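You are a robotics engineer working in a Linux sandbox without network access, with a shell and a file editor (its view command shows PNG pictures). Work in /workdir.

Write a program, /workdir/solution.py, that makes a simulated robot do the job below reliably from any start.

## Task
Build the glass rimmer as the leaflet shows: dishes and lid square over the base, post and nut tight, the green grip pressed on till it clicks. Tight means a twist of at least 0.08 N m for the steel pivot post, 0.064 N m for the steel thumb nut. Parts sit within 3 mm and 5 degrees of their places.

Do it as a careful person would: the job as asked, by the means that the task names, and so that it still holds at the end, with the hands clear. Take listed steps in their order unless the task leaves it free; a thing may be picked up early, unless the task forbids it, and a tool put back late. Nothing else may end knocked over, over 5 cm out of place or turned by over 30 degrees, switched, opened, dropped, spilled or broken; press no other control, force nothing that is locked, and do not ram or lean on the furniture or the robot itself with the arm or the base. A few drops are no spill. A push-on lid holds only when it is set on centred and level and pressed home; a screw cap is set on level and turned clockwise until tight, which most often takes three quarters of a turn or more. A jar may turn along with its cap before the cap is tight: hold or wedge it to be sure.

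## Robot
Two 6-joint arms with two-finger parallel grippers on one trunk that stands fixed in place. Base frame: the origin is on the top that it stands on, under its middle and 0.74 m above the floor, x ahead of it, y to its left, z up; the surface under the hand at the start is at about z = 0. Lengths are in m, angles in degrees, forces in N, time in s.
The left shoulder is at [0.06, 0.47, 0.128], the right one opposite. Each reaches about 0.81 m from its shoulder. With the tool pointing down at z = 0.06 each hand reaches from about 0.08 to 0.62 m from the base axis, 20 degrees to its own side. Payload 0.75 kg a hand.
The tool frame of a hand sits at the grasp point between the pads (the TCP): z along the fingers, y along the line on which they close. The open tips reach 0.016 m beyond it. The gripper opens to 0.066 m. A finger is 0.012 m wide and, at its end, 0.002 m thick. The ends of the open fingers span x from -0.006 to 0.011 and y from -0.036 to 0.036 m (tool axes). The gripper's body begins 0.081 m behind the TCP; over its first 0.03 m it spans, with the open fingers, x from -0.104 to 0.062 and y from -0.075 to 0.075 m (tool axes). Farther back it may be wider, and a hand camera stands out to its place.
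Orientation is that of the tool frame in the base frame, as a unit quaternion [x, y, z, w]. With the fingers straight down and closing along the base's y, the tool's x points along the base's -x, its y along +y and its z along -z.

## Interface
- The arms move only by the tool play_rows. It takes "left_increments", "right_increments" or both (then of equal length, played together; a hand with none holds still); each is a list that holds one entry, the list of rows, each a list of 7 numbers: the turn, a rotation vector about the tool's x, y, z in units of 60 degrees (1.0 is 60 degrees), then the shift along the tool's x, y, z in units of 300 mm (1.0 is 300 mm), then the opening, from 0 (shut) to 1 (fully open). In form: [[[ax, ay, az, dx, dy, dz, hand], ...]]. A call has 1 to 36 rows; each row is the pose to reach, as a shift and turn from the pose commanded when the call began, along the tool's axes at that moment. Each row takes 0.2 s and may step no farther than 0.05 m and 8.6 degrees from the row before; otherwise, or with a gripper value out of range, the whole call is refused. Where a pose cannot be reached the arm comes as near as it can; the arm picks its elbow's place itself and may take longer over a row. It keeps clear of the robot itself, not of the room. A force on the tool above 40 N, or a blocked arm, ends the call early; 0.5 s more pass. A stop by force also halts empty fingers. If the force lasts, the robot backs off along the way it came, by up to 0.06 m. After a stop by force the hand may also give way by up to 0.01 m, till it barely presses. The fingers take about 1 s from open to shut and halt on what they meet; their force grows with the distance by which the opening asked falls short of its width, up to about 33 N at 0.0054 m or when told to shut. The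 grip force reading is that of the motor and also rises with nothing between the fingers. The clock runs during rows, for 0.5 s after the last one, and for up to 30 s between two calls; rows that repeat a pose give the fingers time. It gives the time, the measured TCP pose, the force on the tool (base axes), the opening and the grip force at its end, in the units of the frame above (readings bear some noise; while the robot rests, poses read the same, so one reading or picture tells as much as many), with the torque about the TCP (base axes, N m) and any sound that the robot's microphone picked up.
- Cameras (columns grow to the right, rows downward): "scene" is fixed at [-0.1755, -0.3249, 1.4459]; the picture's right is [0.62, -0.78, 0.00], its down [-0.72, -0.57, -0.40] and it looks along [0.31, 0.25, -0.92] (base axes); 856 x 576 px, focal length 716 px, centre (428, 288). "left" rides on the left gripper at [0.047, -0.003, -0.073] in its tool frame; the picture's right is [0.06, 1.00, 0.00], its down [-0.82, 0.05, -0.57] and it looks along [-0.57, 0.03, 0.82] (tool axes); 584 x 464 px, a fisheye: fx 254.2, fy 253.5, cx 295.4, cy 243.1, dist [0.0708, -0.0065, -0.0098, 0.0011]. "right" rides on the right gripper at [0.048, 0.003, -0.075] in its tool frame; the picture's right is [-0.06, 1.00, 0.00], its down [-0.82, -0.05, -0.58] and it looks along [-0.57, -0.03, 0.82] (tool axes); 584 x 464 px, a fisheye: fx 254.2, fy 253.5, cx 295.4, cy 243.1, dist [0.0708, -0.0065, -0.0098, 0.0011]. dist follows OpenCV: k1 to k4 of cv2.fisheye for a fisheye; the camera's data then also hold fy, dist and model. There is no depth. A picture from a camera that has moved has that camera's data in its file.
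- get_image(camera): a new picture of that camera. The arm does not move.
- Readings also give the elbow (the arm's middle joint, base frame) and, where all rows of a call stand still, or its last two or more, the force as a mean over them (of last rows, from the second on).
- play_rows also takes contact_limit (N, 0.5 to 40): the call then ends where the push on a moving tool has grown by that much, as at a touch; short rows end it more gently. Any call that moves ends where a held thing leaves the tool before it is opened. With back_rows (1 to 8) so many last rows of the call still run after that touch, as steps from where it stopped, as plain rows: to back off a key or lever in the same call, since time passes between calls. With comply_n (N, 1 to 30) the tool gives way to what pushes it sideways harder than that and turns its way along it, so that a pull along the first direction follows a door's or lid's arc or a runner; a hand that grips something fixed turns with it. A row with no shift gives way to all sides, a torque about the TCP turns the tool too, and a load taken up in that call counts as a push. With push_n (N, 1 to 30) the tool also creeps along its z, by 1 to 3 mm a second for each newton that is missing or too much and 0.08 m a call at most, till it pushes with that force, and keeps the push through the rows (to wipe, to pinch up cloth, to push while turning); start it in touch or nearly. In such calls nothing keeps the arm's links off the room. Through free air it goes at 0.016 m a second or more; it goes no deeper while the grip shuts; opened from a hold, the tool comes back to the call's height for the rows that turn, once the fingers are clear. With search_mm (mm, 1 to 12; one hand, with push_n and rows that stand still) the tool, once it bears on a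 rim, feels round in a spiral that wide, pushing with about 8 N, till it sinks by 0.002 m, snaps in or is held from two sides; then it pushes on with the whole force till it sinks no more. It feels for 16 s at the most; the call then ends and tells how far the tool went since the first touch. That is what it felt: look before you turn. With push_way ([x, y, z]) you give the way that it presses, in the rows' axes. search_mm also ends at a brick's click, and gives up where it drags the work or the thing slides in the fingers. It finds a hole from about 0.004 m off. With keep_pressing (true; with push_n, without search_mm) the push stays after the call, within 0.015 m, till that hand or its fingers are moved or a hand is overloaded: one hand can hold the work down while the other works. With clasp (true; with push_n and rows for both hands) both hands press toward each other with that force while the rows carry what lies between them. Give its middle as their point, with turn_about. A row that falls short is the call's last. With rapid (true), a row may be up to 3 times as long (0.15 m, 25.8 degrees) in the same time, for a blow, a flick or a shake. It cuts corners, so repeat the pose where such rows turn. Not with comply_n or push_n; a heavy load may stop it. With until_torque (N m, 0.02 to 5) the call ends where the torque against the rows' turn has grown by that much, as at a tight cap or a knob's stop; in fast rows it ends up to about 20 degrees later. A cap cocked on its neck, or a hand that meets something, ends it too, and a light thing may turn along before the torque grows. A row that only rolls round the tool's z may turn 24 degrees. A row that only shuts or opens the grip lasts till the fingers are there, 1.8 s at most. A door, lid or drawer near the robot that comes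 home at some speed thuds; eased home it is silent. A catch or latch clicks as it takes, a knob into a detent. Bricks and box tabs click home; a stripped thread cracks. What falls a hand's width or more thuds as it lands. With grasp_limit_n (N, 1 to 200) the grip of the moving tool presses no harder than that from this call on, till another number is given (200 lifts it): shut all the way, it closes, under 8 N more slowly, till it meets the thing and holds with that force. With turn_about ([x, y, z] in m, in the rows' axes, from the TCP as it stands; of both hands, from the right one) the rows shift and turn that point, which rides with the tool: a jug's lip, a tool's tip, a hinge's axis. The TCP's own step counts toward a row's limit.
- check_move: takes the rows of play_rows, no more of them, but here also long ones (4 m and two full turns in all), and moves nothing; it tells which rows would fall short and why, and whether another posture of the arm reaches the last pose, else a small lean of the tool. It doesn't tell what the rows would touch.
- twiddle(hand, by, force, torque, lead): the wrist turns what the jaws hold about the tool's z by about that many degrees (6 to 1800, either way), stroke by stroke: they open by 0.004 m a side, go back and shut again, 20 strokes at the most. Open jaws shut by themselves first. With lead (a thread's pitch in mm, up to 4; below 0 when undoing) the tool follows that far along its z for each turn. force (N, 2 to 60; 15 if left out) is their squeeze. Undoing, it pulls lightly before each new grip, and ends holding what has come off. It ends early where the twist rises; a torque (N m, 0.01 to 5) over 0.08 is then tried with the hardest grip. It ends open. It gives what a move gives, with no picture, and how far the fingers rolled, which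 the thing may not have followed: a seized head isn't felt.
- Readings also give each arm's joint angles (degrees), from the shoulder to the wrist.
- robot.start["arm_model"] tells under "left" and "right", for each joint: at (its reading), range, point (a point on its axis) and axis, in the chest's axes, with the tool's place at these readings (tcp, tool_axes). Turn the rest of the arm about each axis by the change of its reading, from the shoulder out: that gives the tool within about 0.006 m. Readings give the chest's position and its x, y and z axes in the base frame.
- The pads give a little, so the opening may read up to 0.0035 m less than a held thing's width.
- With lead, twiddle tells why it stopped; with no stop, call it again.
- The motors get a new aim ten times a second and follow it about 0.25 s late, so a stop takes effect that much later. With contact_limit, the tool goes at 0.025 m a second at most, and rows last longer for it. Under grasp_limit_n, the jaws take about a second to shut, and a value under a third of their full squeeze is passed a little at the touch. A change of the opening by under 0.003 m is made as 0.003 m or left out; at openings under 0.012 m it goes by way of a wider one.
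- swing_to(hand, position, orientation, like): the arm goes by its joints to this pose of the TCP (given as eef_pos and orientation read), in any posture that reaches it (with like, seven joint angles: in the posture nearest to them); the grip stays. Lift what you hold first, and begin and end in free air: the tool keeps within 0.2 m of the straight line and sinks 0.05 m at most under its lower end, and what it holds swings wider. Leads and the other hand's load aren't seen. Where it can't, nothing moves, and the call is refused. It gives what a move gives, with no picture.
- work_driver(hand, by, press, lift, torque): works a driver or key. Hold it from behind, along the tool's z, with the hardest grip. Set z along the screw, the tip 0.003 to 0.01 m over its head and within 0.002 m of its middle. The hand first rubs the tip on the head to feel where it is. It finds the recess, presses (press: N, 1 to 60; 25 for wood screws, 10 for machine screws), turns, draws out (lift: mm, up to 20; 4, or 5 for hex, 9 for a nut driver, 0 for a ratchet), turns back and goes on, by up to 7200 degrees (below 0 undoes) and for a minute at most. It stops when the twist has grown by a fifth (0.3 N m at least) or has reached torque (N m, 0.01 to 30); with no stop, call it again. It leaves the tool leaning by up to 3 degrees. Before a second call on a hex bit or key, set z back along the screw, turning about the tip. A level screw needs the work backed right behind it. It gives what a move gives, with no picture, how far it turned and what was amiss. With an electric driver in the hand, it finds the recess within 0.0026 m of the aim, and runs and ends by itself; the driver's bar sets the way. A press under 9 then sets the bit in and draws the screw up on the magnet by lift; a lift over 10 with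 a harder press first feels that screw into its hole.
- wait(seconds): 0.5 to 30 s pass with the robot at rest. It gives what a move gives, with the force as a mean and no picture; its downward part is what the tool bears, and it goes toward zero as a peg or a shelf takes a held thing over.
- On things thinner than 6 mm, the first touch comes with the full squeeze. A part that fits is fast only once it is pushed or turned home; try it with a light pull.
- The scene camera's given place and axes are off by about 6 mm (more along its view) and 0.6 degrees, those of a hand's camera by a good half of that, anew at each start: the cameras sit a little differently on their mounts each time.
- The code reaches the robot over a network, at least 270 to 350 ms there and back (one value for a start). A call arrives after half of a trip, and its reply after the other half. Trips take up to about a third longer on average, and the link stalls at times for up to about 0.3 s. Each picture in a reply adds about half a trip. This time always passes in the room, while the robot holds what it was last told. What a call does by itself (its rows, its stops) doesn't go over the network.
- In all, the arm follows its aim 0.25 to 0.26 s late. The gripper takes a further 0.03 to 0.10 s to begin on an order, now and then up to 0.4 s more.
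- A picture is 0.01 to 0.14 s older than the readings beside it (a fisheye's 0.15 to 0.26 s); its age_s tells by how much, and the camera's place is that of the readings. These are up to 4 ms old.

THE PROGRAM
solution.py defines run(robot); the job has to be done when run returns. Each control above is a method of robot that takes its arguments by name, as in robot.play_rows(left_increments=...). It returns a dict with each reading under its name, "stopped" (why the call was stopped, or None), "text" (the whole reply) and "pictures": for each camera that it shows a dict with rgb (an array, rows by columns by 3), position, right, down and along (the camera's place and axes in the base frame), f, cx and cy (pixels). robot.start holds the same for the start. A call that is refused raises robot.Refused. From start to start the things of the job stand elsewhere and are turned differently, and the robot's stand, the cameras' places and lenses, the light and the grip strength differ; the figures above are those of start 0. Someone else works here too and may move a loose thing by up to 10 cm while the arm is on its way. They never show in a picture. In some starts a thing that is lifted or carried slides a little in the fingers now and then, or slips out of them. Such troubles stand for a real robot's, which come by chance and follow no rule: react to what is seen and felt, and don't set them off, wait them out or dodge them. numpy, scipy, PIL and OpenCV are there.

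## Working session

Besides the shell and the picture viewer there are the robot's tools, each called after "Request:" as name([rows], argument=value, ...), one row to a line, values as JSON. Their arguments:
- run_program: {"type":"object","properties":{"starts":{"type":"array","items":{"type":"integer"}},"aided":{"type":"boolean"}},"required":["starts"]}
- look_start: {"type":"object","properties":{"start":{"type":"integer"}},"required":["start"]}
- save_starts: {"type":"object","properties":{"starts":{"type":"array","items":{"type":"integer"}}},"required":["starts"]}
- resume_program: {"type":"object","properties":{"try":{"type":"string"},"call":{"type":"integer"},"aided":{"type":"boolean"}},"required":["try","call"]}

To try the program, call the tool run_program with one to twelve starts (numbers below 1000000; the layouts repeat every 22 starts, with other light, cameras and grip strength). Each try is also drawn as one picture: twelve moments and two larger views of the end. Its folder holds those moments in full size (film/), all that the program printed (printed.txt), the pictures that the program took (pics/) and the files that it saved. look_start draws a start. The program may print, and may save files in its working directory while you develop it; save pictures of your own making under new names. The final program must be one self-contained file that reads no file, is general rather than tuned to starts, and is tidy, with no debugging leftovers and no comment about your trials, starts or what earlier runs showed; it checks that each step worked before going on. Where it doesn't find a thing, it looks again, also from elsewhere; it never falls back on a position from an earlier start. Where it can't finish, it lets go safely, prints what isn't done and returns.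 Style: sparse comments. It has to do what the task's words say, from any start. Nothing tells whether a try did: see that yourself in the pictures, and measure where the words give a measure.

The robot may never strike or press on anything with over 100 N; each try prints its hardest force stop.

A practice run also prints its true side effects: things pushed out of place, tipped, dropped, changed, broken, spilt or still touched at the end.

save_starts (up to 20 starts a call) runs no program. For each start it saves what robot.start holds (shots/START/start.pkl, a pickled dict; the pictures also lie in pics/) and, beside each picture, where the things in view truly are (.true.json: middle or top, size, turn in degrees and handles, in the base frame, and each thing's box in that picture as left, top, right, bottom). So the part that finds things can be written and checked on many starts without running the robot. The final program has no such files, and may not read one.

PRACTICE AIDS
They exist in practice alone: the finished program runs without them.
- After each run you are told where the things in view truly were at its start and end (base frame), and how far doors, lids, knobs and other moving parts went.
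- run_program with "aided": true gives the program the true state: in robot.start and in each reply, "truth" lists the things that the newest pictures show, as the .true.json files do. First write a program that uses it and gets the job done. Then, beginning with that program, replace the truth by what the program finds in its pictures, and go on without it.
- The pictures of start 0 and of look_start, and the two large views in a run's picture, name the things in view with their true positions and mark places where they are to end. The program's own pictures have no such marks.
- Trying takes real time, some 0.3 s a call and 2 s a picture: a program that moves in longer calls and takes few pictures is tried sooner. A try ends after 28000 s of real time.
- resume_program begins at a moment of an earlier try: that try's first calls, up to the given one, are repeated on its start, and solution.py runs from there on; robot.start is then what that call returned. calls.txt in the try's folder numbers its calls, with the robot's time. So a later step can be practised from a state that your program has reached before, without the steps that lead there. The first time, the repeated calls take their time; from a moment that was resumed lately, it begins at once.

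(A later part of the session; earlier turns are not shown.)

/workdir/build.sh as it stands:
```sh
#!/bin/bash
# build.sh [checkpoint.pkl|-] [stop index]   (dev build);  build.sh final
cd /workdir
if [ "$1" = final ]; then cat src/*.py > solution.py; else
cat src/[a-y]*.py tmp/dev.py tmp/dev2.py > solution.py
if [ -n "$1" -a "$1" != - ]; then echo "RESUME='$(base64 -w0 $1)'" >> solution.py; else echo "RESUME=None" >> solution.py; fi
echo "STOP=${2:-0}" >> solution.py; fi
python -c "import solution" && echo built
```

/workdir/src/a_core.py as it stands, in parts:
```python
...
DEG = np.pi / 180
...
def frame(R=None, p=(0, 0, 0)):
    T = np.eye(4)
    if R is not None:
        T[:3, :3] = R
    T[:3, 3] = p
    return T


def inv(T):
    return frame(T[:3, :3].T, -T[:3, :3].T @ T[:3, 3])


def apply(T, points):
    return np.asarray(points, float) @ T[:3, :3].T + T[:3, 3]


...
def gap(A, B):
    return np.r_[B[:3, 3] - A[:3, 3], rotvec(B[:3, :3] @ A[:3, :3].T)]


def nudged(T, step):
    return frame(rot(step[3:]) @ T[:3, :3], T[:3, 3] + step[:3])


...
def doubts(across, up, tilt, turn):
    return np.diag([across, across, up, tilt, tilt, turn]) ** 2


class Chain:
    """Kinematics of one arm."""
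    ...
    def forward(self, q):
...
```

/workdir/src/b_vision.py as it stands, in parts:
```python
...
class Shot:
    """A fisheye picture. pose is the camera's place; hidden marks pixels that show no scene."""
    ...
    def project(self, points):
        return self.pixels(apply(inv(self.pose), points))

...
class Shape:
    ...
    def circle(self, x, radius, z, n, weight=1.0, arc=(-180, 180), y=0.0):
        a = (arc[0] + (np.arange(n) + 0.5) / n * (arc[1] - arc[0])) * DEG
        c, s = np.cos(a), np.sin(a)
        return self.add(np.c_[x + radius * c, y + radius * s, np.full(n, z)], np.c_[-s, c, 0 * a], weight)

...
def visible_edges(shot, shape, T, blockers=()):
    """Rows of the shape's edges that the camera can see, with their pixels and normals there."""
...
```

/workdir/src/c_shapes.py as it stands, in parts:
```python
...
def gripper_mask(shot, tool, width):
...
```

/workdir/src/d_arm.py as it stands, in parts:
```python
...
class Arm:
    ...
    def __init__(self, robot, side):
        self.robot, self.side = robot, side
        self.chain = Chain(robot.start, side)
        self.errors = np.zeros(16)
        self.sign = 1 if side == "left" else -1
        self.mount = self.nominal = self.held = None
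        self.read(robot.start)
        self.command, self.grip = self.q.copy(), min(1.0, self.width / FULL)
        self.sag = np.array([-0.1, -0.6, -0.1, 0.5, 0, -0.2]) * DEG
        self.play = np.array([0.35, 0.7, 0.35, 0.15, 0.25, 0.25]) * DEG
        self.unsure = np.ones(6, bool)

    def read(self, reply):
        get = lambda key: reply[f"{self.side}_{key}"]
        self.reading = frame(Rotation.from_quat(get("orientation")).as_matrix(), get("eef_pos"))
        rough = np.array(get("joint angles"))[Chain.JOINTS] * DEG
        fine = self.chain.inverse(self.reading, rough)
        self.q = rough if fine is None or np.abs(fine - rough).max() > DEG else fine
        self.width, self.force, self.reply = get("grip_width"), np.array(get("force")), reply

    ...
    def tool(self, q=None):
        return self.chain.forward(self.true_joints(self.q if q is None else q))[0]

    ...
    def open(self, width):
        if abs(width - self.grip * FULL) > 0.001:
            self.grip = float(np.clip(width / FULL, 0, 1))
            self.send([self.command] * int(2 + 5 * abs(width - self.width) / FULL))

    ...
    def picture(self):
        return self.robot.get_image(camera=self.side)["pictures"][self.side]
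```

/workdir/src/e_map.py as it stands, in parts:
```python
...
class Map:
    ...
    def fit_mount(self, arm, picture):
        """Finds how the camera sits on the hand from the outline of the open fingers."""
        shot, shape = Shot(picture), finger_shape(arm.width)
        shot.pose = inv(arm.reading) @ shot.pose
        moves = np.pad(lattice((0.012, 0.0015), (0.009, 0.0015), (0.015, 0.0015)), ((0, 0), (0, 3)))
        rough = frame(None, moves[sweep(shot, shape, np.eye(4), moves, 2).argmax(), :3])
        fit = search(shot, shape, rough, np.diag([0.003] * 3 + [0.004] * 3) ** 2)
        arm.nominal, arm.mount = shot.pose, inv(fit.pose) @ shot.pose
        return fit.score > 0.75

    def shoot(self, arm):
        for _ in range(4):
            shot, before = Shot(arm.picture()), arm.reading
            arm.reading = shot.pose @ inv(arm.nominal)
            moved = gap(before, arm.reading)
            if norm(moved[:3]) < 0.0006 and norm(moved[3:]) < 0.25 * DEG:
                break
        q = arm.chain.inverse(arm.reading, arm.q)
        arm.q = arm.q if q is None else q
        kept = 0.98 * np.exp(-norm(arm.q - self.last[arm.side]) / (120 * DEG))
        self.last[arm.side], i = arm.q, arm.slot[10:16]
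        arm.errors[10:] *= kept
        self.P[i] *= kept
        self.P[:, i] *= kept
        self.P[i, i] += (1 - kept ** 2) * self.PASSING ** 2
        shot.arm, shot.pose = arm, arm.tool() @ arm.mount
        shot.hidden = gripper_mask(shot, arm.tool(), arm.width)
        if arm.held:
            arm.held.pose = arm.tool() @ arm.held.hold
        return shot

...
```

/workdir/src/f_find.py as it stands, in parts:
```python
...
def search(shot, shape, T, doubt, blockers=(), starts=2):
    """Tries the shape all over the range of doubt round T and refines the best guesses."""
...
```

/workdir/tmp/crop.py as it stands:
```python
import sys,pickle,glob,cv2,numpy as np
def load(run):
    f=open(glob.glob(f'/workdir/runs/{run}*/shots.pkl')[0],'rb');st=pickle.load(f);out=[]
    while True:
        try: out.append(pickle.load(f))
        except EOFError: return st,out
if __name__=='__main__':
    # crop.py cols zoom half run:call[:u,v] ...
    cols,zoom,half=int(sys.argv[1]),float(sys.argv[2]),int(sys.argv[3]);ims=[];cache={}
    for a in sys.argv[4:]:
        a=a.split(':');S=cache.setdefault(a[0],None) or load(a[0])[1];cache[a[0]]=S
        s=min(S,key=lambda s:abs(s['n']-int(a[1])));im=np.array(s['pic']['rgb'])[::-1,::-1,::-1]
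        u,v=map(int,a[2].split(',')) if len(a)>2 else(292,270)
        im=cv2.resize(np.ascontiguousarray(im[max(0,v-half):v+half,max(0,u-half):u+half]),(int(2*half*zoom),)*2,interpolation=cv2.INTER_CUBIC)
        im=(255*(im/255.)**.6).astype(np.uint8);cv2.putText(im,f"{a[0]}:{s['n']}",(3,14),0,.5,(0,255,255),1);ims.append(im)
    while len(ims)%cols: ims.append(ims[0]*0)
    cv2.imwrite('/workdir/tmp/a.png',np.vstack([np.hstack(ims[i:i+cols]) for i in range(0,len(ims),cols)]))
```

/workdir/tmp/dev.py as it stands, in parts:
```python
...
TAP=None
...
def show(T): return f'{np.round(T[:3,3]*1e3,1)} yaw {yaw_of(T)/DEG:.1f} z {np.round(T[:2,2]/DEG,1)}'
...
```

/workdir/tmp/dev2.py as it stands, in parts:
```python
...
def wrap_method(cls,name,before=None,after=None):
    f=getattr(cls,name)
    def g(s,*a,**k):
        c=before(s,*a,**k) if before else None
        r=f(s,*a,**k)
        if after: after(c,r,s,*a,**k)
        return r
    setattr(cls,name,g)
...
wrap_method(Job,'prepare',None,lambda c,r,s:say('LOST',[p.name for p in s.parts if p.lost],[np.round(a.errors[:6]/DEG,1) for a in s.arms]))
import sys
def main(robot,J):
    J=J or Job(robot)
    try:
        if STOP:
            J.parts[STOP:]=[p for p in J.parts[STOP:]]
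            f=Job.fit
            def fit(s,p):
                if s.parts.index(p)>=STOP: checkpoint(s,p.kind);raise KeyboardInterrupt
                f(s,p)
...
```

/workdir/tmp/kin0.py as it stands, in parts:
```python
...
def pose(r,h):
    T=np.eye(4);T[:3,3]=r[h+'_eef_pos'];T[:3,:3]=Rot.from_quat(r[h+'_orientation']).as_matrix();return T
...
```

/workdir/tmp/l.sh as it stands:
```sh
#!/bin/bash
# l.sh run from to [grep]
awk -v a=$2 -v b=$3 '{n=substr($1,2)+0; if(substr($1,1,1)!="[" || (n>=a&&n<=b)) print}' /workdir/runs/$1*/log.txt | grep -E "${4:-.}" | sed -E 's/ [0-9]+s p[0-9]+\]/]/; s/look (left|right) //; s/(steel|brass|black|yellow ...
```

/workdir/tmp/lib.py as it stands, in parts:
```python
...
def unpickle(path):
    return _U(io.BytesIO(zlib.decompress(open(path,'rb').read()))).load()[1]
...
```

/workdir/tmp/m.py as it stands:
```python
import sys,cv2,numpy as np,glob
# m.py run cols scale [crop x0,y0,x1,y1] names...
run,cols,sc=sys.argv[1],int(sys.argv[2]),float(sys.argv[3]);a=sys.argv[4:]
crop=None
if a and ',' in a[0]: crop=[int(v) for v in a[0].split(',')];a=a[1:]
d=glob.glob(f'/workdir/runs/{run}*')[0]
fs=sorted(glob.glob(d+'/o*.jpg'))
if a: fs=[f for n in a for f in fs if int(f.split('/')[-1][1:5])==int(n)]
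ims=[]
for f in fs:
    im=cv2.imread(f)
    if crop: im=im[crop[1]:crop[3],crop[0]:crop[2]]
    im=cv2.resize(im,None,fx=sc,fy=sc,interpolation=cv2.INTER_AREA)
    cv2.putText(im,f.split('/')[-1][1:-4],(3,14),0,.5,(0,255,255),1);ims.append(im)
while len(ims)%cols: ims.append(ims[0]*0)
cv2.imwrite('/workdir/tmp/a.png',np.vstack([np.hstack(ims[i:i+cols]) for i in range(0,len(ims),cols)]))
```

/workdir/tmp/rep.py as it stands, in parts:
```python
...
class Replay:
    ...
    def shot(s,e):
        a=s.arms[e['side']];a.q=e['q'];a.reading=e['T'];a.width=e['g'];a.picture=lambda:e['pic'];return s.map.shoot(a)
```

View /workdir/tmp/a.png

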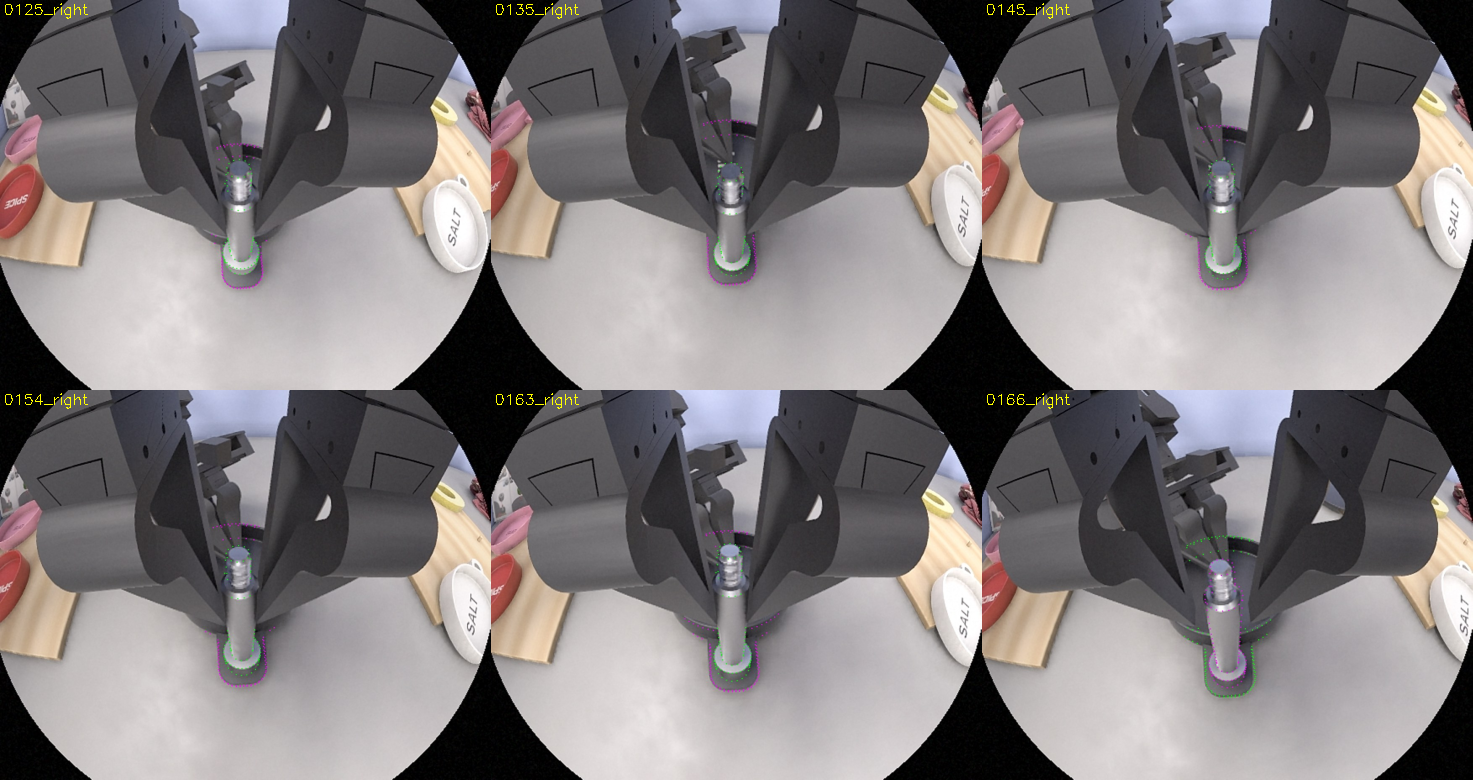

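```bash
cd /workdir && cat tmp/lib.py; cat > tmp/t1.py <<'E'
exec(open('/workdir/tmp/lib.py').read())
f=open('runs/026_start12/shots.pkl','rb');st=pickle.load(f)
nom={}
for side in('left','right'):
    R=frame(Rotation.from_quat(st[side+'_orientation']).as_matrix(),st[side+'_eef_pos']);nom[side]=inv(R)@Shot(st['pictures'][side]).pose
    print(side,show(nom[side]),st['pictures'][side]['age_s'])
while True:
    try: s=pickle.load(f)
    except EOFError: break
    side=s['side'];l=s['last']
    R=frame(Rotation.from_quat(l[side+'_orientation']).as_matrix(),l[side+'_eef_pos'])
    P=Shot(s['pic']).pose@inv(nom[side]);g=gap(R,P)
    if s['n']<200: print(s['n'],side,np.round(R[:3,:3].T@g[:3]*1e3,2).tolist(),np.round(R[:3,:3].T@g[3:]/DEG,2).tolist())
E
python tmp/t1.py | awk 'NR<14 || NR>52'
```

```text
import glob,sys,pickle,json,time,os
sys.path.insert(0,'/workdir/tmp')
from crop import load
for _f in sorted(glob.glob('/workdir/src/[a-y]*.py'))+['/workdir/tmp/dev.py']: exec(compile(open(_f).read(),_f,'exec'))
def unpickle(path):
    return _U(io.BytesIO(zlib.decompress(open(path,'rb').read()))).load()[1]
def shot_with(arm,pic,width):
    shot=Shot(pic);q=arm.chain.inverse(shot.pose@inv(arm.nominal),arm.q);arm.q=q;shot.pose=arm.tool()@arm.mount;shot.hidden=gripper_mask(shot,arm.tool(),width);shot.arm=arm
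    return shot
left [ 47.1  -3.2 -74.1] yaw 86.5 z [-32.9   2. ] 0.222
right [ 47.    2.1 -73.9] yaw 93.4 z [-32.9  -2. ] 0.233
4 right [-0.16, 0.0, 0.22] [-0.07, 0.03, 0.0]
7 right [-0.56, 1.33, 0.28] [-0.16, 0.0, 0.08]
8 right [-0.58, 1.31, 0.48] [-0.15, -0.01, 0.08]
12 right [0.41, -0.6, 0.17] [0.04, 0.04, 0.03]
13 right [0.43, -0.61, 0.28] [0.05, 0.05, 0.03]
17 right [2.19, 0.3, 0.41] [-0.08, 0.09, 0.02]
18 right [2.14, 0.41, 0.51] [-0.09, 0.1, 0.01]
21 right [2.16, 0.12, 0.44] [-0.05, 0.08, -0.01]
22 right [2.26, 0.13, 0.45] [-0.05, 0.08, -0.0]
24 right [-0.59, 0.62, 0.21] [-0.05, 0.01, 0.05]
25 right [-0.6, 0.63, 0.21] [-0.06, 0.0, 0.05]
107 right [-0.13, 0.92, 0.53] [-0.04, -0.12, 0.05]
109 right [-0.16, 1.0, 0.31] [-0.13, 0.05, 0.03]
110 right [-0.17, 1.0, 0.31] [-0.12, 0.04, 0.02]
112 right [-0.29, 0.95, 0.11] [-0.1, -0.03, -0.04]
113 right [-0.4, 1.04, 0.0] [-0.12, -0.05, -0.04]
118 left [0.55, -0.55, -0.73] [0.03, -0.04, 0.14]
119 left [0.67, -0.66, -0.78] [0.05, -0.04, 0.16]
125 right [0.05, 0.03, 0.0] [-0.02, 0.02, 0.02]
135 right [-0.18, 0.24, -0.13] [-0.07, -0.02, 0.02]
145 right [-0.29, 0.01, 0.13] [-0.08, -0.07, 0.03]
154 right [-0.39, -0.01, 0.41] [-0.02, -0.05, -0.07]
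163 right [-0.06, 0.22, 0.27] [0.05, 0.03, -0.0]
166 right [-0.16, 0.15, 0.28] [-0.03, 0.01, -0.0]
181 right [1.28, 2.03, 0.23] [-0.07, 0.15, 0.09]
182 right [1.2, 1.96, 0.21] [-0.08, 0.15, 0.09]
184 right [1.24, 2.27, 0.33] [-0.15, 0.02, 0.08]
185 right [1.23, 2.27, 0.33] [-0.15, 0.02, 0.08]
187 right [1.3, 2.19, 0.43] [-0.09, 0.16, -0.06]
188 right [1.29, 2.19, 0.42] [-0.09, 0.16, -0.06]
190 right [1.21, 2.26, 0.42] [-0.08, 0.15, -0.06]
191 right [1.28, 2.18, 0.42] [-0.08, 0.15, -0.05]
```

```bash
cd /workdir && cat > tmp/t1.py <<'E'
exec(open('/workdir/tmp/lib.py').read())
from scipy.optimize import least_squares
np.set_printoptions(precision=2)
f=open('runs/026_start12/shots.pkl','rb');st=pickle.load(f)
D={'left':[],'right':[]}
while True:
    try: s=pickle.load(f)
    except EOFError: break
    side=s['side'];l=s['last']
    R=frame(Rotation.from_quat(l[side+'_orientation']).as_matrix(),l[side+'_eef_pos'])
    D[side].append((s['n'],R,Shot(s['pic']).pose,np.array(l[side+'_joint angles'])[Chain.JOINTS]*DEG))
for side,d in D.items():
    N0=inv(d[0][1])@d[0][2]
    ch=Chain(st,side)
    for src in ('reading','joints'):
        get=(lambda e:e[1]) if src=='reading' else (lambda e:ch.forward(e[3])[0])
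        res=lambda x:np.array([gap(nudged(get(e)@nudged(N0,x[:6]),x[6:]),e[2])*(1e3,1e3,1e3,1/DEG,1/DEG,1/DEG) for e in d])
        x=least_squares(lambda x:res(x).ravel(),np.zeros(12)).x
        r=res(x);print(side,src,x[6:9]*1e3,x[9:]/DEG,'rms',r.std(0),'max',np.abs(r).max(0))
    g=np.array([gap(ch.forward(e[3])[0],e[1])*(1e3,1e3,1e3,1/DEG,1/DEG,1/DEG) for e in d]);print(' reading-joints',g.mean(0),g.std(0))
E
python tmp/t1.py
```

```text
left reading [ 0.83 -0.29 -0.1 ] [ 0.01 -0.07 -0.03] rms [0.15 0.18 0.3  0.05 0.04 0.04] max [0.29 0.34 0.76 0.14 0.08 0.1 ]
left joints [ 0.44 -0.02 -0.68] [-0.02 -0.08 -0.04] rms [0.21 0.2  0.43 0.05 0.05 0.04] max [0.47 0.45 0.99 0.11 0.09 0.09]
 reading-joints [-0.39  0.22 -0.01 -0.03 -0.01  0.03] [0.21 0.19 0.3  0.06 0.03 0.04]
right reading [ 1.11 -0.79 -0.92] [-0.01 -0.08 -0.01] rms [0.16 0.16 0.21 0.05 0.05 0.04] max [0.44 0.54 0.79 0.13 0.14 0.09]
right joints [ 1.05 -0.6  -3.45] [-0.02 -0.1   0.07] rms [0.29 0.21 0.37 0.05 0.03 0.05] max [0.58 0.46 1.03 0.11 0.1  0.15]
 reading-joints [-0.17  0.17 -0.01 -0.   -0.01  0.02] [0.34 0.22 0.26 0.07 0.07 0.06]
```

```bash
cd /workdir && python - <<'E'
import re
p='src/e_map.py';s=open(p).read()
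a=s.index("        for _ in range(4):\n            shot, before");b=s.index("        kept = 0.98")
s=s[:a]+"        shot = Shot(arm.picture())\n"+s[b:]
s=s.replace("        arm.nominal, arm.mount = shot.pose, inv(fit.pose) @ shot.pose","        arm.mount = inv(fit.pose) @ shot.pose")
open(p,'w').write(s)
p='src/d_arm.py';s=open(p).read()
s=s.replace("self.mount = self.nominal = self.held = None","self.mount = self.held = None")
open(p,'w').write(s)
p='tmp/dev2.py';s=open(p).read()
s=s.replace("import sys\n","""import sys
PF=[]
def _pl(c,r,s,commands,**k):
    if not PF: PF.append(open('poses.txt','w'))
    T=s.tool();print(TAP.n,s.side[0],len(commands),np.round(T[:3,3]*1e3,1),'z',np.round(T[:2,2]/DEG,1),'cmd',np.round(gap(T,s.tool(s.command))[:3]*1e3,1),'dq',np.round((s.q-c)/DEG,2).tolist(),'lead',np.round((s.command-s.q)/DEG,2).tolist(),'F',s.force,'w',s.width,file=PF[0],flush=True)
wrap_method(Arm,'send',lambda s,*a,**k:s.q,_pl)
""")
open(p,'w').write(s)
E
./build.sh runs/026_start12/ck_post_94.pkl 4
```

```text
built
```

Request:
resume_program(try="runs/026_start12", call=94, aided=true)

```text
start 12: the program ran to its end; ended at 542 s after 196 calls; force stops 0; side effects: none; picture: runs/027_start12/film.png
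truly, at the start (base frame, m): black rimmer base middle [0.247, 0.029, 0.013], turned 126.0 degrees; yellow sponge ring middle [0.448, -0.456, 0.018], turned 44.0 degrees; white salt dish middle [0.202, -0.287, 0.021], turned -45.0 degrees; brass spacer middle [0.395, 0.262, 0.015], turned -159.0 degrees; pink sugar dish middle [0.426, 0.385, 0.02], turned -90.0 degrees; brass spacer middle [0.485, 0.243, 0.015], turned 159.0 degrees; red spice dish middle [0.275, 0.357, 0.02], turned 101.0 degrees; brass spacer middle [0.33, 0.188, 0.015], turned 11.0 degrees; black rimmer lid middle [0.435, -0.225, 0.022], turned 165.0 degrees; steel pivot post middle [0.315, -0.447, 0.062], turned -179.0 degrees; steel thumb nut middle [0.397, 0.212, 0.018], turned 0.0 degrees; green lid grip middle [0.203, -0.444, 0.019], turned 152.0 degrees; left rimmer board middle [0.348, 0.328, 0.005], turned -90.0 degrees; right rimmer board middle [0.353, -0.351, 0.011], turned -89.0 degrees; rimmer leaflet middle [0.616, 0.383, 0.133], turned -90.0 degrees
truly, at the end (base frame, m): black rimmer base middle [0.251, -0.005, 0.013], turned -177.0 degrees; yellow sponge ring middle [0.444, -0.454, 0.018], turned 43.0 degrees; white salt dish middle [0.201, -0.287, 0.021], turned -46.0 degrees; brass spacer middle [0.395, 0.262, 0.015], turned -159.0 degrees; pink sugar dish middle [0.426, 0.385, 0.02], turned -90.0 degrees; brass spacer middle [0.485, 0.243, 0.015], turned 159.0 degrees; red spice dish middle [0.275, 0.357, 0.02], turned 101.0 degrees; brass spacer middle [0.33, 0.188, 0.015], turned 11.0 degrees; black rimmer lid middle [0.434, -0.226, 0.022], turned 164.0 degrees; steel pivot post middle [0.188, -0.008, 0.061], turned -138.0 degrees; steel thumb nut middle [0.397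, 0.212, 0.018], turned 0.0 degrees; green lid grip middle [0.201, -0.443, 0.019], turned 152.0 degrees; left rimmer board middle [0.348, 0.328, 0.005], turned -90.0 degrees; rimmer leaflet middle [0.616, 0.383, 0.133], turned -90.0 degrees; right rimmer board middle [0.351, -0.351, 0.011], turned -89.0 degrees
yellow sponge: the right arm stopped: stopped in row 3 (right hand): the held thing left the tool; the commanded pose is now the measured one
EXC Trouble('the yellow sponge is no longer in the fingers')
```

```bash
cd /workdir && W=170 tmp/l.sh 027 0 400 | grep -v -E "see (base|post) .*d \[-?0\.?[0-3]? -?0\.?[0-3]? -?0\.?[0-3]? ?\]" | head -100; grep -E "^1[0-3][0-9] " runs/027_start12/poses.txt | cut -c1-200
```

```text
[94] == checkpoint post
[94] FIT post cpu 0
[94] INSPECT post
[96] NOTE post 0.65 [310 -451 12.] err [-5.5 -3.6 3.2]
[96] TAKE right post direct yaw -51 lean 0 [6 -14 131 -4 61 61.]
[102] see post 0.66 s1.00 d [0.1 0.4 -0.2] err [-5.6 -3.1 3.2]
[103] settle True 0 [0.5 -0.4 -0.8][0.2 0.1 -0.3]
[104] see post 0.62 s1.00 d [0.2 0.6 -0.2] err [-5.4 -2.5 3 ]
[105] width 0.0132 28.3
[106] held post 0.65/0.65 s1.00 d [-0.1 0.9 0 ][-0.7 -0.3 -0 ]err [-5.2 -1.9 2 ]
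[108] held post 0.67/0.67 s1.00 d [-0.2 0 -0 ][-0 -0.2 0 ]err [-5.8 -2.4 2.7]
[112] see base 0.67 s0.78 d [0.4 -0.1 -0 ] err [1.4 -1.8 0 ] yaw 0.3
[115] push [4.3 -1.1 13.8][-1.4 0 0.6][3.1 1.9 17 ] None
[118] held post 0.71/0.70 s1.00 d [0.2 -0.3 -0.6][0.2 -0.1 0 ]err [1.2 -0.1 3.8]
[118] see base 0.60 s0.37 d [0.7 0.5 0 ] err [2.1 -1.4 0 ] yaw 0.4
[118] MATE post 0.018
[126] settle True 7 [-0 0.1 0.7][0.2 0 0.2]
[127] held post 0.63/0.63 s1.00 d [0.5 -0.2 -0.2][0.1 0.3 0 ]err [0.4 -0.6 3.2]
[128] push [-1.1 0 6.4][0.4 -0.7 0.1][1.1 4.2 11.6] 15.3
[137] settle False 8 [-1.1 1.4 1.8][0.1 -1.2 0.2]
[138] held post 0.64/0.64 s1.00 d [2.1 -0.9 -0.2][0.7 1.3 -0 ]err [0.9 -0.8 3.1]
[138] see base 0.52 s0.41 d [0.3 -0.7 0 ] err [2.1 -1.4 0 ] yaw -0.4
[146] settle False 8 [0.8 1.6 0.1][-0.7 0.4 -0 ]
[147] held post 0.65/0.65 s1.00 d [0.8 -0.2 -0.2][0.2 0.5 -0 ]err [1 -1 2.5]
[148] push [-1.7 0.9 6.3][0.5 -0.6 0.5][1.6 11.7 4.5] 15.2
[149] > play_rows {'push_n': 8, 'search_': 3, 'push_way': [0.03532110517692504, -0.01839202919690503, 0.9992067620313106]} the right tool went since the first touch: [-0.
[150] let go
[151] see post 0.66 s1.00 d [-1.4 -0.8 0.6] err [1.9 0.9 2.4]
[151] FIX post [-3 -1 1.9] TRUE [189 -2 13.] yaw -126.0 0 base [272 -1 0.] yaw -180.0 0
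[164] rolls *9 *12 *12 *12 *13 *13 *15 *14 *15
[168] settle True 3 [-0.1 0.4 0.6][0.6 -0.4 -0 ]
[169] see base 0.65 s0.72 d [-1.4 -0.6 0 ] err [4.5 -0.2 0.1] yaw 0.3
[169] see post 0.62 s1.00 d [-0 0.5 0.2] err [4.9 0.9 0.8]
[170] settle True 1 [0.7 0.7 1 ][0.3 -0.4 0.2]
[186] rolls 18 12 15 13 15 20 *10 *11 *19 *15 *17 *20
[188] settle True 2 [-0.3 0.2 1 ][0.1 -0.5 -0 ]
[189] see base 0.68 s0.70 d [-0.6 -0.8 0 ] err [4.6 1 0.1] yaw 0.3
[191] settle True 2 [-0.2 0.6 -0.3][-0.6 -0.3 -0.2]
[201] rolls 13 12 16 9 17 16
[203] settle True 2 [-0.4 0.6 0.5][-0.5 -0.3 -0.1]
[204] see base 0.68 s0.67 d [-0.2 0.4 0 ] err [4.4 1.4 0.1] yaw 0.6
[204] see post 0.64 s1.00 d [0.1 0.5 -0.5] err [4.1 1.3 1.5]
[218] rolls 13 13 18 14 20 *12 *11 *17 *17 *18 *15
[220] settle True 2 [-0.6 0.7 1.1][-0.4 -0.4 -0 ]
[221] see base 0.68 s0.69 d [-0.5 -0.6 0 ] err [4 1.5 0.1] yaw 0.1
[221] see post 0.63 s1.00 d [0.1 0.3 -0.7] err [3.8 1.7 1.7]
[226] settle True 5 [0.4 0.5 1.2][-0.7 -0.2 -0.2]
[236] rolls 16 12 15 13 15 16
[241] settle True 5 [-0.3 -0.9 0.6][-0.5 0.5 -0.3]
[242] see base 0.69 s0.66 d [-0.2 -0.8 0 ] err [4 0.3 0.1] yaw -0.2
[242] see post 0.65 s1.00 d [0 0.3 -0.6] err [4.8 2 0.7]
[251] rolls 14 19 16 15 13 14
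[252] settle True 1 [0.1 0.9 0.8][-0.3 0.4 0.5]
[253] see base 0.68 s0.66 d [0.3 1.2 0 ] err [4.3 2.5 0.1] yaw 0.0
[253] see post 0.64 s1.00 d [0 0.4 -0.7] err [5.1 3 0.9]
[264] see base 0.57 s0.73 d [0 -0.7 0 ] err [4.4 1.8 0.1] yaw -0.4
[264] see post 0.71 s1.00 d [-0.5 -1.2 -0.4] err [4.6 1.2 1.4]
[264] rolls 19 23 *31 *23 *25 *27 *28 *22
[264] FIX post [0 0.4 1.4] TRUE [188 -8 8.] yaw -138.0 0 base [270 -4 0.] yaw -177.0 0
[267] == checkpoint sponge
[267] FIT sponge cpu 6
[267] INSPECT sponge
[272] NOTE sponge 0.71 [441 -464 9.] err [-5.2 -7.2 0.4]
[272] TAKE right sponge direct yaw -90 lean 1 [4 8 119 -5 51 99.]
[275] see sponge 0.72 s0.82 d [-0 0.6 0.2] err [-5.3 -6.6 0.6]
[277] see sponge 0.69 s0.76 d [0.2 0.3 0.1] err [-5.1 -6.3 0.7]
[281] settle True 3 [0.4 -0.1 0.8][-0.2 -0.5 -0.3]
[282] see sponge 0.68 s0.74 d [-0.2 0.4 -0 ] err [-5.2 -5.9 0.6]
[283] width 0.022 24.6
[284] held sponge 0.20/0.32 s0.68 d [0 0 0.][0 -0 0.]err [-3.8 -6.9 0.1]
[285] > play_rows {} stopped in row 3 (right hand): the held thing left the tool; the coanded pose is now the measured one
[285] TROUBLE Trouble('the right arm stopped: stopped in row 3 (right hand): the held thing left the tool; the coanded pose is now the measured one') ['build', 'fit', 'fi
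[286] SET DOWN sponge
[290] Traceback (most recent call last):
 File "solution.py", line 1648, in build
 self.fit(part)
 ~~~~~~~~^^^^^^
 File "solution.py", line 1793, in fit
 f(s,p)
 ~^^^^^
 File "solution.py", line 1726, in g
 r=f(s,*a,**k)
 File "solution.py", line 1622, in fit
 steps.get(part.kind, self.fit_ring)(part)
 ~~~~~~~~~~~~~~~~~~~~~~~~~~~~~~~~~~~^^^^^^
 File "solution.py", line 1524, in fit_sponge
 arm = self.pick(sponge)
 File "solution.py", line 1334, in pick
 arm.rise(0.03, 0.04)
 ~~~~~~~~^^^^^^^^^^^^
 File "solution.py", line 672, in rise
 self.move(shifted(self.tool(), EZ * height), speed)
 ~~~~~~~~~^^^^^^^^^^^^^^^^^^^^^^^^^^^^^^^^^^^^^^^^^^
 File "solution.py", line 663, in move
 way = self.follow(self.line(goal, speed, point))
 File "solution.py", line 636, in follow
 self.send(coands)
 ~~~~~~~~~^^^^^^^^^^
 File "solution.py", line 1726, in g
 r=f(s,*a,**k)
100 r 2 [ 310.  -451.3  144.6] z [-0.6  0.4] cmd [ 0.7 -0.4  0.9] dq [0.04, 0.1, -0.03, -0.13, 0.15, 0.08] lead [0.69, -0.02, -0.17, -1.04, 0.04, 1.21] F [-0.1 -1.3  1.4] w 0.032
101 r 6 [ 311.  -452.   118.4] z [0.1 0.3] cmd [-0.6 -0.9 -2.1] dq [-0.04, 1.56, 3.91, -0.16, -6.13, 0.47] lead [0.82, 0.33, 0.15, -1.39, -0.07, 1.18] F [ 0.8 -1.1  3.7] w 0.032
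103 r 6 [ 311.2 -452.    95.9] z [-0.1 -0.1] cmd [-0.9 -1.4 -0.6] dq [0.33, 2.24, 2.67, -0.47, -4.7, 0.39] lead [0.66, 0.03, 0.1, -1.35, 0.14, 1.1] F [-0.1 -2.5  4.1] w 0.032
105 r 4 [ 310.4 -452.    94.2] z [-0.1 -0.2] cmd [-0.5 -1.2  0.9] dq [0.11, 0.05, 0.27, -0.2, -0.33, 0.23] lead [0.55, -0.01, -0.16, -1.16, 0.47, 0.88] F [ 3.2 -1.7  3.1] w 0.0132
107 r 8 [ 307.  -451.5  120.8] z [-0.6 -0.1] cmd [ 3.4 -1.9  7.2] dq [0.07, -2.67, -3.13, 0.17, 6.36, -0.58] lead [0.48, -0.51, -1.0, -1.32, 0.63, 0.93] F [ 1.   0.8 -7.5] w 0.0132
109 r 4 [ 305.3 -452.2  137.3] z [-1.2 -0.3] cmd [ 3.3 -1.5  8.2] dq [0.02, -1.11, -2.36, -0.2, 4.08, 0.11] lead [0.46, -0.76, -0.98, -1.11, 0.5, 0.82] F [ 0.1  1.4 -7. ] w 0.013
110 r 9 [ 318.8 -302.7  232. ] z [0.5 0. ] cmd [2.1 3.7 1.9] dq [28.71, 7.62, -25.78, -0.02, 16.43, -21.44] lead [0.67, 0.83, -1.22, -0.47, 0.58, 0.03] F [-6.  -4.6 -5.2] w 0.013
111 l 15 [292.3   8.   77.4] z [-23.9 -22.3] cmd [-2.  -3.8  0. ] dq [17.82, 43.65, -27.48, 36.52, -13.47, 48.21] lead [0.35, 0.11, -0.06, 0.47, -0.55, 0.25] F [-6.9 10.2  0.2] w 0.022
113 l 3 [292.4   6.3  78.3] z [-23.7 -22.8] cmd [-3.  -2.2 -0.2] dq [-0.02, -0.04, 0.1, 0.31, -0.59, -0.06] lead [0.37, 0.15, -0.16, 0.16, 0.04, 0.31] F [0.1 1.5 1.1] w 0.0
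114 l 9 [293.7   4.7  32.9] z [-23.3 -22.9] cmd [-6.2  0.4 -5.2] dq [0.08, 3.78, 2.53, 1.41, -5.44, -4.21] lead [0.38, 0.19, 0.91, 0.59, -0.33, -0.59] F [ 0.7 -2.1  4.1] w 0.0
115 l 11 [293.6   5.2  24.2] z [-23.7 -23.9] cmd [ -7.7   1.4 -17.8] dq [-0.4, 0.59, 1.27, 1.9, -1.42, -2.26] lead [0.78, 1.48, 0.78, -0.37, -0.94, -0.33] F [ 3.1  1.9 17. ] w 0.0
116 r 15 [194.5  -0.3 140.3] z [ 0.4 -1.4] cmd [-1.7  4.2  0.6] dq [41.25, 37.84, -33.86, -0.46, -2.59, 42.55] lead [0.16, 0.49, -0.94, 0.4, 0.06, 0.49] F [ -1.9 -13.9  -3.5] w 0.013
117 r 3 [193.    3.2 133.2] z [-0.  -0.9] cmd [ 2.  -1.2 -3.6] dq [0.07, 0.52, 0.5, 0.53, -1.38, 0.1] lead [-0.46, 0.12, 0.49, 0.5, -0.38, -0.59] F [0.  1.9 1.5] w 0.013
119 r 7 [193.3   2.9 102.8] z [-0.4 -0.7] cmd [ 1.3 -1.4 -5.2] dq [-0.21, 0.78, 4.42, 0.36, -5.5, -0.48] lead [-0.42, 0.26, 0.58, 0.57, -0.5, -0.41] F [-0.8  0.4  2.6] w 0.013
120 r 2 [193.2   2.2 101.6] z [-0.4 -0.8] cmd [ 1.5 -0.8 -4. ] dq [-0.01, -0.01, 0.25, -0.02, -0.13, 0.01] lead [-0.43, 0.27, 0.32, 0.59, -0.37, -0.4] F [-0.6  2.2  1.6] w 0.013
121 r 2 [193.8   1.8 100.1] z [-0.5 -0.8] cmd [ 2.4 -0.8 -2.4] dq [-0.13, 0.03, 0.26, 0.12, -0.28, -0.37] lead [-0.49, 0.24, 0.06, 0.47, -0.09, -0.03] F [-0.7  0.7  0. ] w 0.013
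122 r 3 [194.    1.7 100. ] z [-0.6 -0.8] cmd [ 2.6 -0.3  6.4] dq [-0.07, 0.01, -0.01, 0.11, 0.02, 0.14] lead [-0.45, -0.78, 0.07, 0.36, -0.1, -0.18] F [ 1.   6.2 -2.7] w 0.013
123 r 2 [194.2   1.6 100.1] z [-0.9 -0.8] cmd [ 3.7 -0.6  8. ] dq [-0.12, 0.02, -0.06, 0.23, 0.08, -0.05] lead [-0.48, -1.0, 0.13, 0.13, -0.18, -0.12] F [ 0.3  7.3 -2.9] w 0.013
124 r 2 [194.4   1.6 100.3] z [-0.9 -0.7] cmd [ 4.4 -0.8  9.5] dq [-0.02, -0.0, -0.03, 0.01, 0.03, -0.26] lead [-0.57, -1.2, 0.16, 0.13, -0.21, -0.16] F [ 1.  10.  -3.1] w 0.013
125 r 2 [194.6   1.6 100.5] z [-0.9 -0.7] cmd [ 5.4 -1.1 10.9] dq [-0.02, -0.0, -0.04, 0.0, 0.03, -0.14] lead [-0.69, -1.38, 0.2, 0.12, -0.25, -0.02] F [ 0.   6.5 -5.4] w 0.013
126 r 2 [195.9   1.4 103.4] z [-0.7 -0.3] cmd [ 5.3 -1.1  9.5] dq [-0.14, -0.44, 0.18, -0.02, -0.22, -0.03] lead [-0.69, -1.12, 0.02, 0.15, -0.03, 0.01] F [ 2.3 14.  -1.9] w 0.013
128 r 7 [194.5   1.5  97.1] z [0.3 0. ] cmd [  2.7  -1.2 -10.2] dq [0.52, -0.19, 1.5, -0.88, -1.89, 0.81] lead [-0.27, 0.97, 0.36, -0.18, -0.54, 0.28] F [ 1.1  4.2 11.6] w 0.013
129 r 6 [195.7   0.8 101.8] z [ 0.4 -0.7] cmd [ 2.5  2.8 11.3] dq [-0.02, 0.18, -1.21, -0.34, 1.67, 0.07] lead [-0.25, -1.25, -0.1, 0.16, -0.72, 0.2] F [-1.6 -3.6 -6.3] w 0.013
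130 r 2 [195.7   0.9 102.2] z [ 0.3 -0.6] cmd [-1.1  3.8 10.9] dq [-0.05, -0.05, 0.0, 0.13, -0.03, 0.38] lead [0.23, -1.2, -0.11, 0.02, -0.69, 0.46] F [ 1.3  4.5 -3. ] w 0.013
131 r 2 [195.7   1.2 102.8] z [ 0.6 -0.5] cmd [-2.   3.7 10.4] dq [0.1, -0.06, -0.0, -0.21, -0.08, 0.15] lead [0.25, -1.14, -0.1, 0.24, -0.61, -0.55] F [ 0.3  0.9 -4.8] w 0.013
132 r 2 [195.7   1.7 103.1] z [ 0.6 -0.4] cmd [-2.2  3.2 10.1] dq [0.0, -0.0, -0.05, 0.02, -0.07, -0.34] lead [0.26, -1.14, -0.05, 0.21, -0.54, -0.38] F [ 3.3  9.5 -2.1] w 0.013
133 r 2 [195.2   1.7 103.2] z [ 0.5 -0.5] cmd [-3.   2.3  9.9] dq [0.02, 0.04, -0.1, 0.1, 0.19, -0.13] lead [0.36, -1.18, 0.05, 0.12, -0.35, -0.25] F [ 2.   3.8 -3.5] w 0.013
134 r 2 [193.9   1.6 103.6] z [ 0.5 -0.5] cmd [-2.3  2.6  9.5] dq [0.14, -0.1, 0.1, -0.0, 0.01, 0.03] lead [0.3, -1.08, -0.04, 0.12, -0.36, -0.28] F [ 1.3  1.8 -5.4] w 0.013
135 r 2 [195.1   1.3 103.7] z [ 0.5 -0.5] cmd [3.3 0.9 9.4] dq [-0.14, -0.01, -0.01, 0.0, 0.0, -0.15] lead [-0.39, -1.07, -0.04, 0.11, -0.37, -0.14] F [ 0.6  3.9 -4.7] w 0.013
136 r 2 [194.9   0.8 104.1] z [ 0.4 -0.6] cmd [-2.  3.  9.] dq [0.01, -0.03, -0.04, -0.02, 0.2, 0.58] lead [0.27, -1.05, 0.0, 0.14, -0.56, 0.12] F [ 0.  -0.8 -4.9] w 0.013
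137 r 2 [194.6   2.3 104.3] z [ 0.8 -0.3] cmd [-2.4  1.6  8.8] dq [0.2, -0.01, -0.02, -0.29, -0.37, -0.3] lead [0.15, -1.03, 0.02, 0.42, -0.19, -0.31] F [ 0.8  3.2 -3.4] w 0.013
139 r 4 [196.    2.4 103.6] z [ 0.7 -0.1] cmd [ 2.9 -0.7 -1.7] dq [-0.21, 0.02, 0.08, 0.14, -0.22, -0.46] lead [-0.46, 0.23, -0.06, 0.28, 0.0, -0.23] F [-0.7  2.9  3.3] w 0.013
```

```bash
cd /workdir && cat tmp/crop.py | head -30; python - <<'E'
import re
s=open('/workdir/tmp/lib.py').read()
s=s[:s.index('def shot_with')]+'''def frames(run):
    f=open(glob.glob(f'/workdir/runs/{run}*')[0]+'/shots.pkl','rb');st=pickle.load(f);out={}
    while True:
        try: s=pickle.load(f);out[s['n']]=s
        except EOFError: return st,out
def shot_with(J,s):
    arm=[a for a in J.arms if a.side==s['side']][0];arm.read(s['last'])
    shot=Shot(s['pic']);shot.pose=arm.tool()@arm.mount;shot.hidden=gripper_mask(shot,arm.tool(),arm.width);shot.arm=arm
    return shot
def zoom(shot,items,at,half=60,k=6):
    u,v=np.rint(at).astype(int);im=cv2.copyMakeBorder((255*(shot.rgb[...,::-1]/255.)**.7).astype(np.uint8),half,half,half,half,0)
    im=cv2.resize(im[v:v+2*half,u:u+2*half],None,fx=k,fy=k,interpolation=cv2.INTER_CUBIC)
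    for j,(shape,T) in enumerate(items):
        keep,rows,uv,n=visible_edges(shot,shape,T)
        for p in uv[keep]: cv2.circle(im,tuple(np.rint(((p-(u-half,v-half)+.5)*k-.5)*8).astype(int).tolist()),12,[(0,255,0),(255,0,255),(255,255,0)][j%3],-1,cv2.LINE_AA,3)
    return im[::-1,::-1]
'''
open('/workdir/tmp/lib.py','w').write(s)
E
cat > tmp/t2.py <<'E'
exec(open('/workdir/tmp/lib.py').read())
J=unpickle('runs/027_start12/ck_sponge_267.pkl');st,F=frames('027')
ims=[]
shot=shot_with(J,F[264]);b,p=J.base,J.post
fb=search(shot,b.shape,b.pose,doubts(.003,.003,DEG,DEG),[(p.shape,p.pose)]);print(fb.score,show(fb.pose))
T=fb.pose@frame(None,(.082,0,.0075));fp=search(shot,p.shape,T,doubts(.003,.004,2*DEG,DEG));print(fp.score,show(T),show(fp.pose))
fq=search(shot,p.shape,T,doubts(.003,.004,.01*DEG,DEG));print(fq.score,show(fq.pose))
at=shot.project(apply(T,[0,0,.07]))
ims=[zoom(shot,[(p.shape,T),(b.shape,fb.pose)],at,80,5),zoom(shot,[(p.shape,fp.pose)],at,80,5),zoom(shot,[],at,80,5)]
cv2.imwrite('tmp/a.png',np.hstack([i[:,200:600] for i in ims]))
E
python tmp/t2.py
```

```text
import sys,pickle,glob,cv2,numpy as np
def load(run):
    f=open(glob.glob(f'/workdir/runs/{run}*/shots.pkl')[0],'rb');st=pickle.load(f);out=[]
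    while True:
        try: out.append(pickle.load(f))
        except EOFError: return st,out
if __name__=='__main__':
    # crop.py cols zoom half run:call[:u,v] ...
    cols,zoom,half=int(sys.argv[1]),float(sys.argv[2]),int(sys.argv[3]);ims=[];cache={}
    for a in sys.argv[4:]:
        a=a.split(':');S=cache.setdefault(a[0],None) or load(a[0])[1];cache[a[0]]=S
        s=min(S,key=lambda s:abs(s['n']-int(a[1])));im=np.array(s['pic']['rgb'])[::-1,::-1,::-1]
        u,v=map(int,a[2].split(',')) if len(a)>2 else(292,270)
        im=cv2.resize(np.ascontiguousarray(im[max(0,v-half):v+half,max(0,u-half):u+half]),(int(2*half*zoom),)*2,interpolation=cv2.INTER_CUBIC)
        im=(255*(im/255.)**.6).astype(np.uint8);cv2.putText(im,f"{a[0]}:{s['n']}",(3,14),0,.5,(0,255,255),1);ims.append(im)
    while len(ims)%cols: ims.append(ims[0]*0)
    cv2.imwrite('/workdir/tmp/a.png',np.vstack([np.hstack(ims[i:i+cols]) for i in range(0,len(ims),cols)]))
0.5686175371167163 [274.6  -2.4   0.1] yaw -177.4 z [ 0.8 -0.4]
0.7149965978441006 [192.8  -6.2   8.6] yaw -177.4 z [ 0.8 -0.4] [192.4  -6.9   8.9] yaw -177.4 z [0.1 0. ]
0.5215498227219901 [192.1  -7.1  11. ] yaw -177.4 z [ 0.8 -0.4]
```

View /workdir/tmp/a.png

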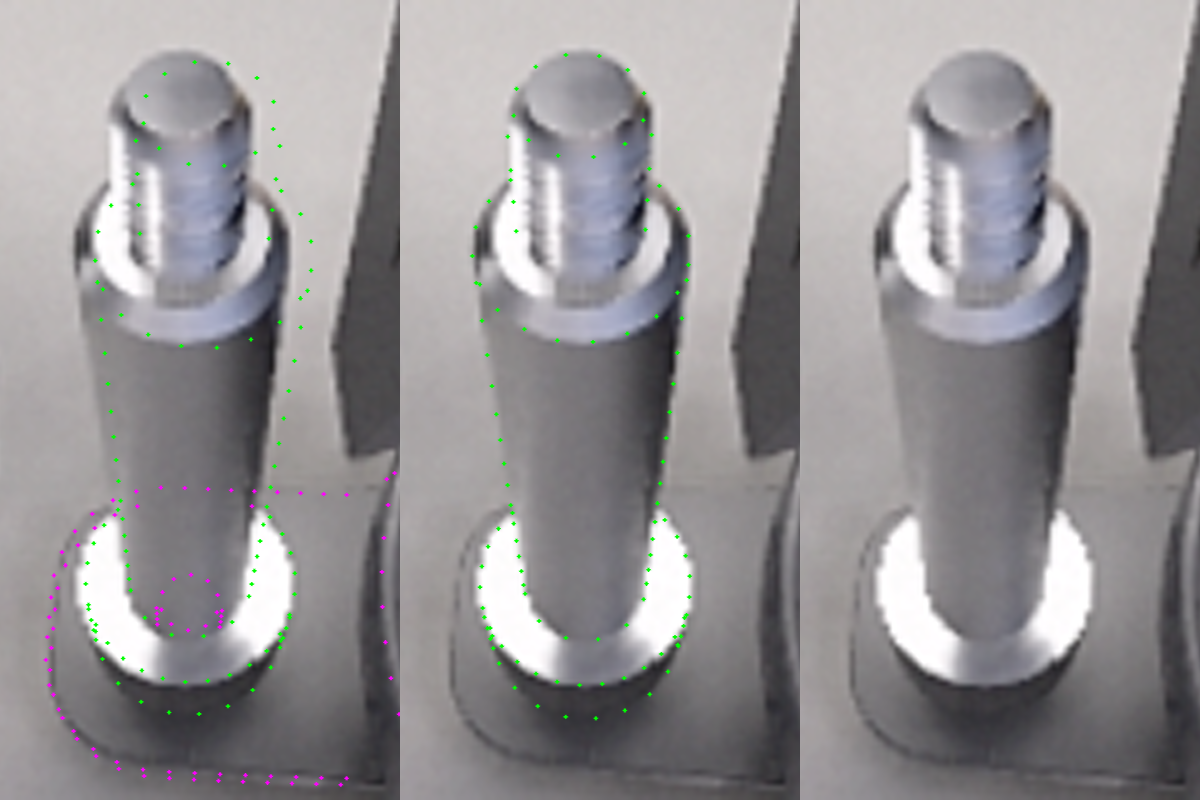

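```bash
cd /workdir && grep -E "^\[149" runs/027_start12/log.txt | cut -c1-700; grep -E "^(14[6-9]|15[0-2]|28[0-9]) " runs/027_start12/poses.txt | cut -c1-200; python tmp/m.py 027 3 0.42 282 284 290 ; grep -h "first touch" runs/0*/log.txt | cut -c1-420 | head
```

```text
[149 326s p11]   > play_rows {'push_n': 8, 'search_mm': 3, 'push_way': [0.03532110517692504, -0.01839202919690503, 0.9992067620313106]} the right tool went since the first touch: [-0.0016, -0.0025, -0.0014]
146 r 2 [197.2   1.2 102.5] z [ 0.5 -0.5] cmd [ 3.5  0.1 -0.6] dq [-0.01, 0.01, 0.0, 0.0, -0.01, -0.01] lead [-0.43, 0.09, -0.04, 0.11, -0.29, -0.35] F [-2.4 -2.9  2.2] w 0.013
148 r 7 [194.8   0.2  96.8] z [2. 1.] cmd [ 2.3 -1.6  0.2] dq [0.7, -1.39, 3.46, -1.17, -3.86, 0.42] lead [-0.2, -0.38, 0.6, -0.27, -0.49, 0.35] F [ 1.6 11.7  4.5] w 0.0132
150 r 2 [170.2   3.7  87.5] z [2.7 1.1] cmd [23.  -5.6  8.5] dq [2.2, 1.08, -0.2, 1.5, 0.11, -0.61] lead [-2.2, -1.08, 0.2, -1.5, -0.11, 0.61] F [-1.4 -3.7  1.5] w 0.0253
152 r 2 [172.5   4.1  86.8] z [2.8 1.1] cmd [23.  -5.6  8.7] dq [-0.0, -0.01, 0.05, -0.0, -0.05, 0.0] lead [-2.2, -1.08, 0.15, -1.5, -0.06, 0.61] F [-0.8 -3.7  1.2] w 0.0253
280 r 4 [ 399.4 -465.5   34.2] z [-0.2 -1. ] cmd [ 5.4 -3.   7.7] dq [-0.03, -0.26, 0.07, -0.69, 0.35, 0.38] lead [-0.06, -1.08, -0.27, -1.0, -0.5, 0.84] F [ 4.1  0.8 -5.7] w 0.044
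281 r 2 [ 402.3 -465.    35.9] z [ 0.8 -1.1] cmd [ 3.9 -0.8  6. ] dq [0.15, -0.26, -0.03, -0.16, -0.66, 0.43] lead [0.23, -0.81, -0.24, -0.83, -0.27, 0.41] F [ 7.3  0.5 -2.8] w 0.044
283 r 4 [ 402.  -463.8   36.8] z [ 0.9 -1. ] cmd [ 4.1 -1.9  5.2] dq [0.15, -0.18, 0.06, 0.09, 0.04, 0.08] lead [0.09, -0.63, -0.3, -0.92, -0.3, 0.33] F [ 4.6  0.7 -3.5] w 0.022
286 l 3 [316.2 300.4 211.6] z [ 0.1 -1. ] cmd [1.1 1.8 1.4] dq [-0.2, -0.34, 0.31, 0.19, -0.11, -0.21] lead [0.05, 0.03, -0.3, -0.66, 0.36, 0.11] F [ 0.4 -1.1  1.5] w 0.014
287 r 6 [ 405.7 -460.8   87.7] z [ 1.9 -0. ] cmd [2.  0.2 6.9] dq [-0.04, -4.28, -4.08, 0.04, 7.57, -0.17] lead [0.04, -0.94, -0.26, -0.04, 0.03, 0.31] F [ 1.2  1.3 -6.4] w 0.023
288 r 19 [424.7 -38.3  79.2] z [ 1.2 -1.9] cmd [-1.5  3.9  5.9] dq [49.0, 47.0, -75.04, -2.08, 30.37, -11.09] lead [0.05, -0.18, -0.8, 0.89, 0.22, -0.44] F [-10.8 -15.   -1.7] w 0.023
289 r 5 [423.1 -37.9  48.4] z [ 0.4 -1.1] cmd [0.6 0.8 4. ] dq [-0.24, 0.08, 5.73, 1.11, -5.92, -0.38] lead [-0.36, -0.18, -0.43, 1.03, 0.28, -0.59] F [2.7 4.3 2.9] w 0.023
[809 1289s p0]   > play_rows {'push_n': 20, 'search_mm': 4, 'push_way': [-0.36438645530354563, -0.011409999007053166, 0.9311779333663925]} the right tool went since the first touch: [-0.0006, 0.0015, -0.0096] | heard: snap | stopped in row 10 (right hand): it sank and bears again, or is held from two sides; the commanded pose is now the measured one
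the right tool went since the first touch: [-0.0006, 0.0015, -0.0096]
[149 326s p11]   > play_rows {'push_n': 8, 'search_mm': 3, 'push_way': [0.03532110517692504, -0.01839202919690503, 0.9992067620313106]} the right tool went since the first touch: [-0.0016, -0.0025, -0.0014]
```

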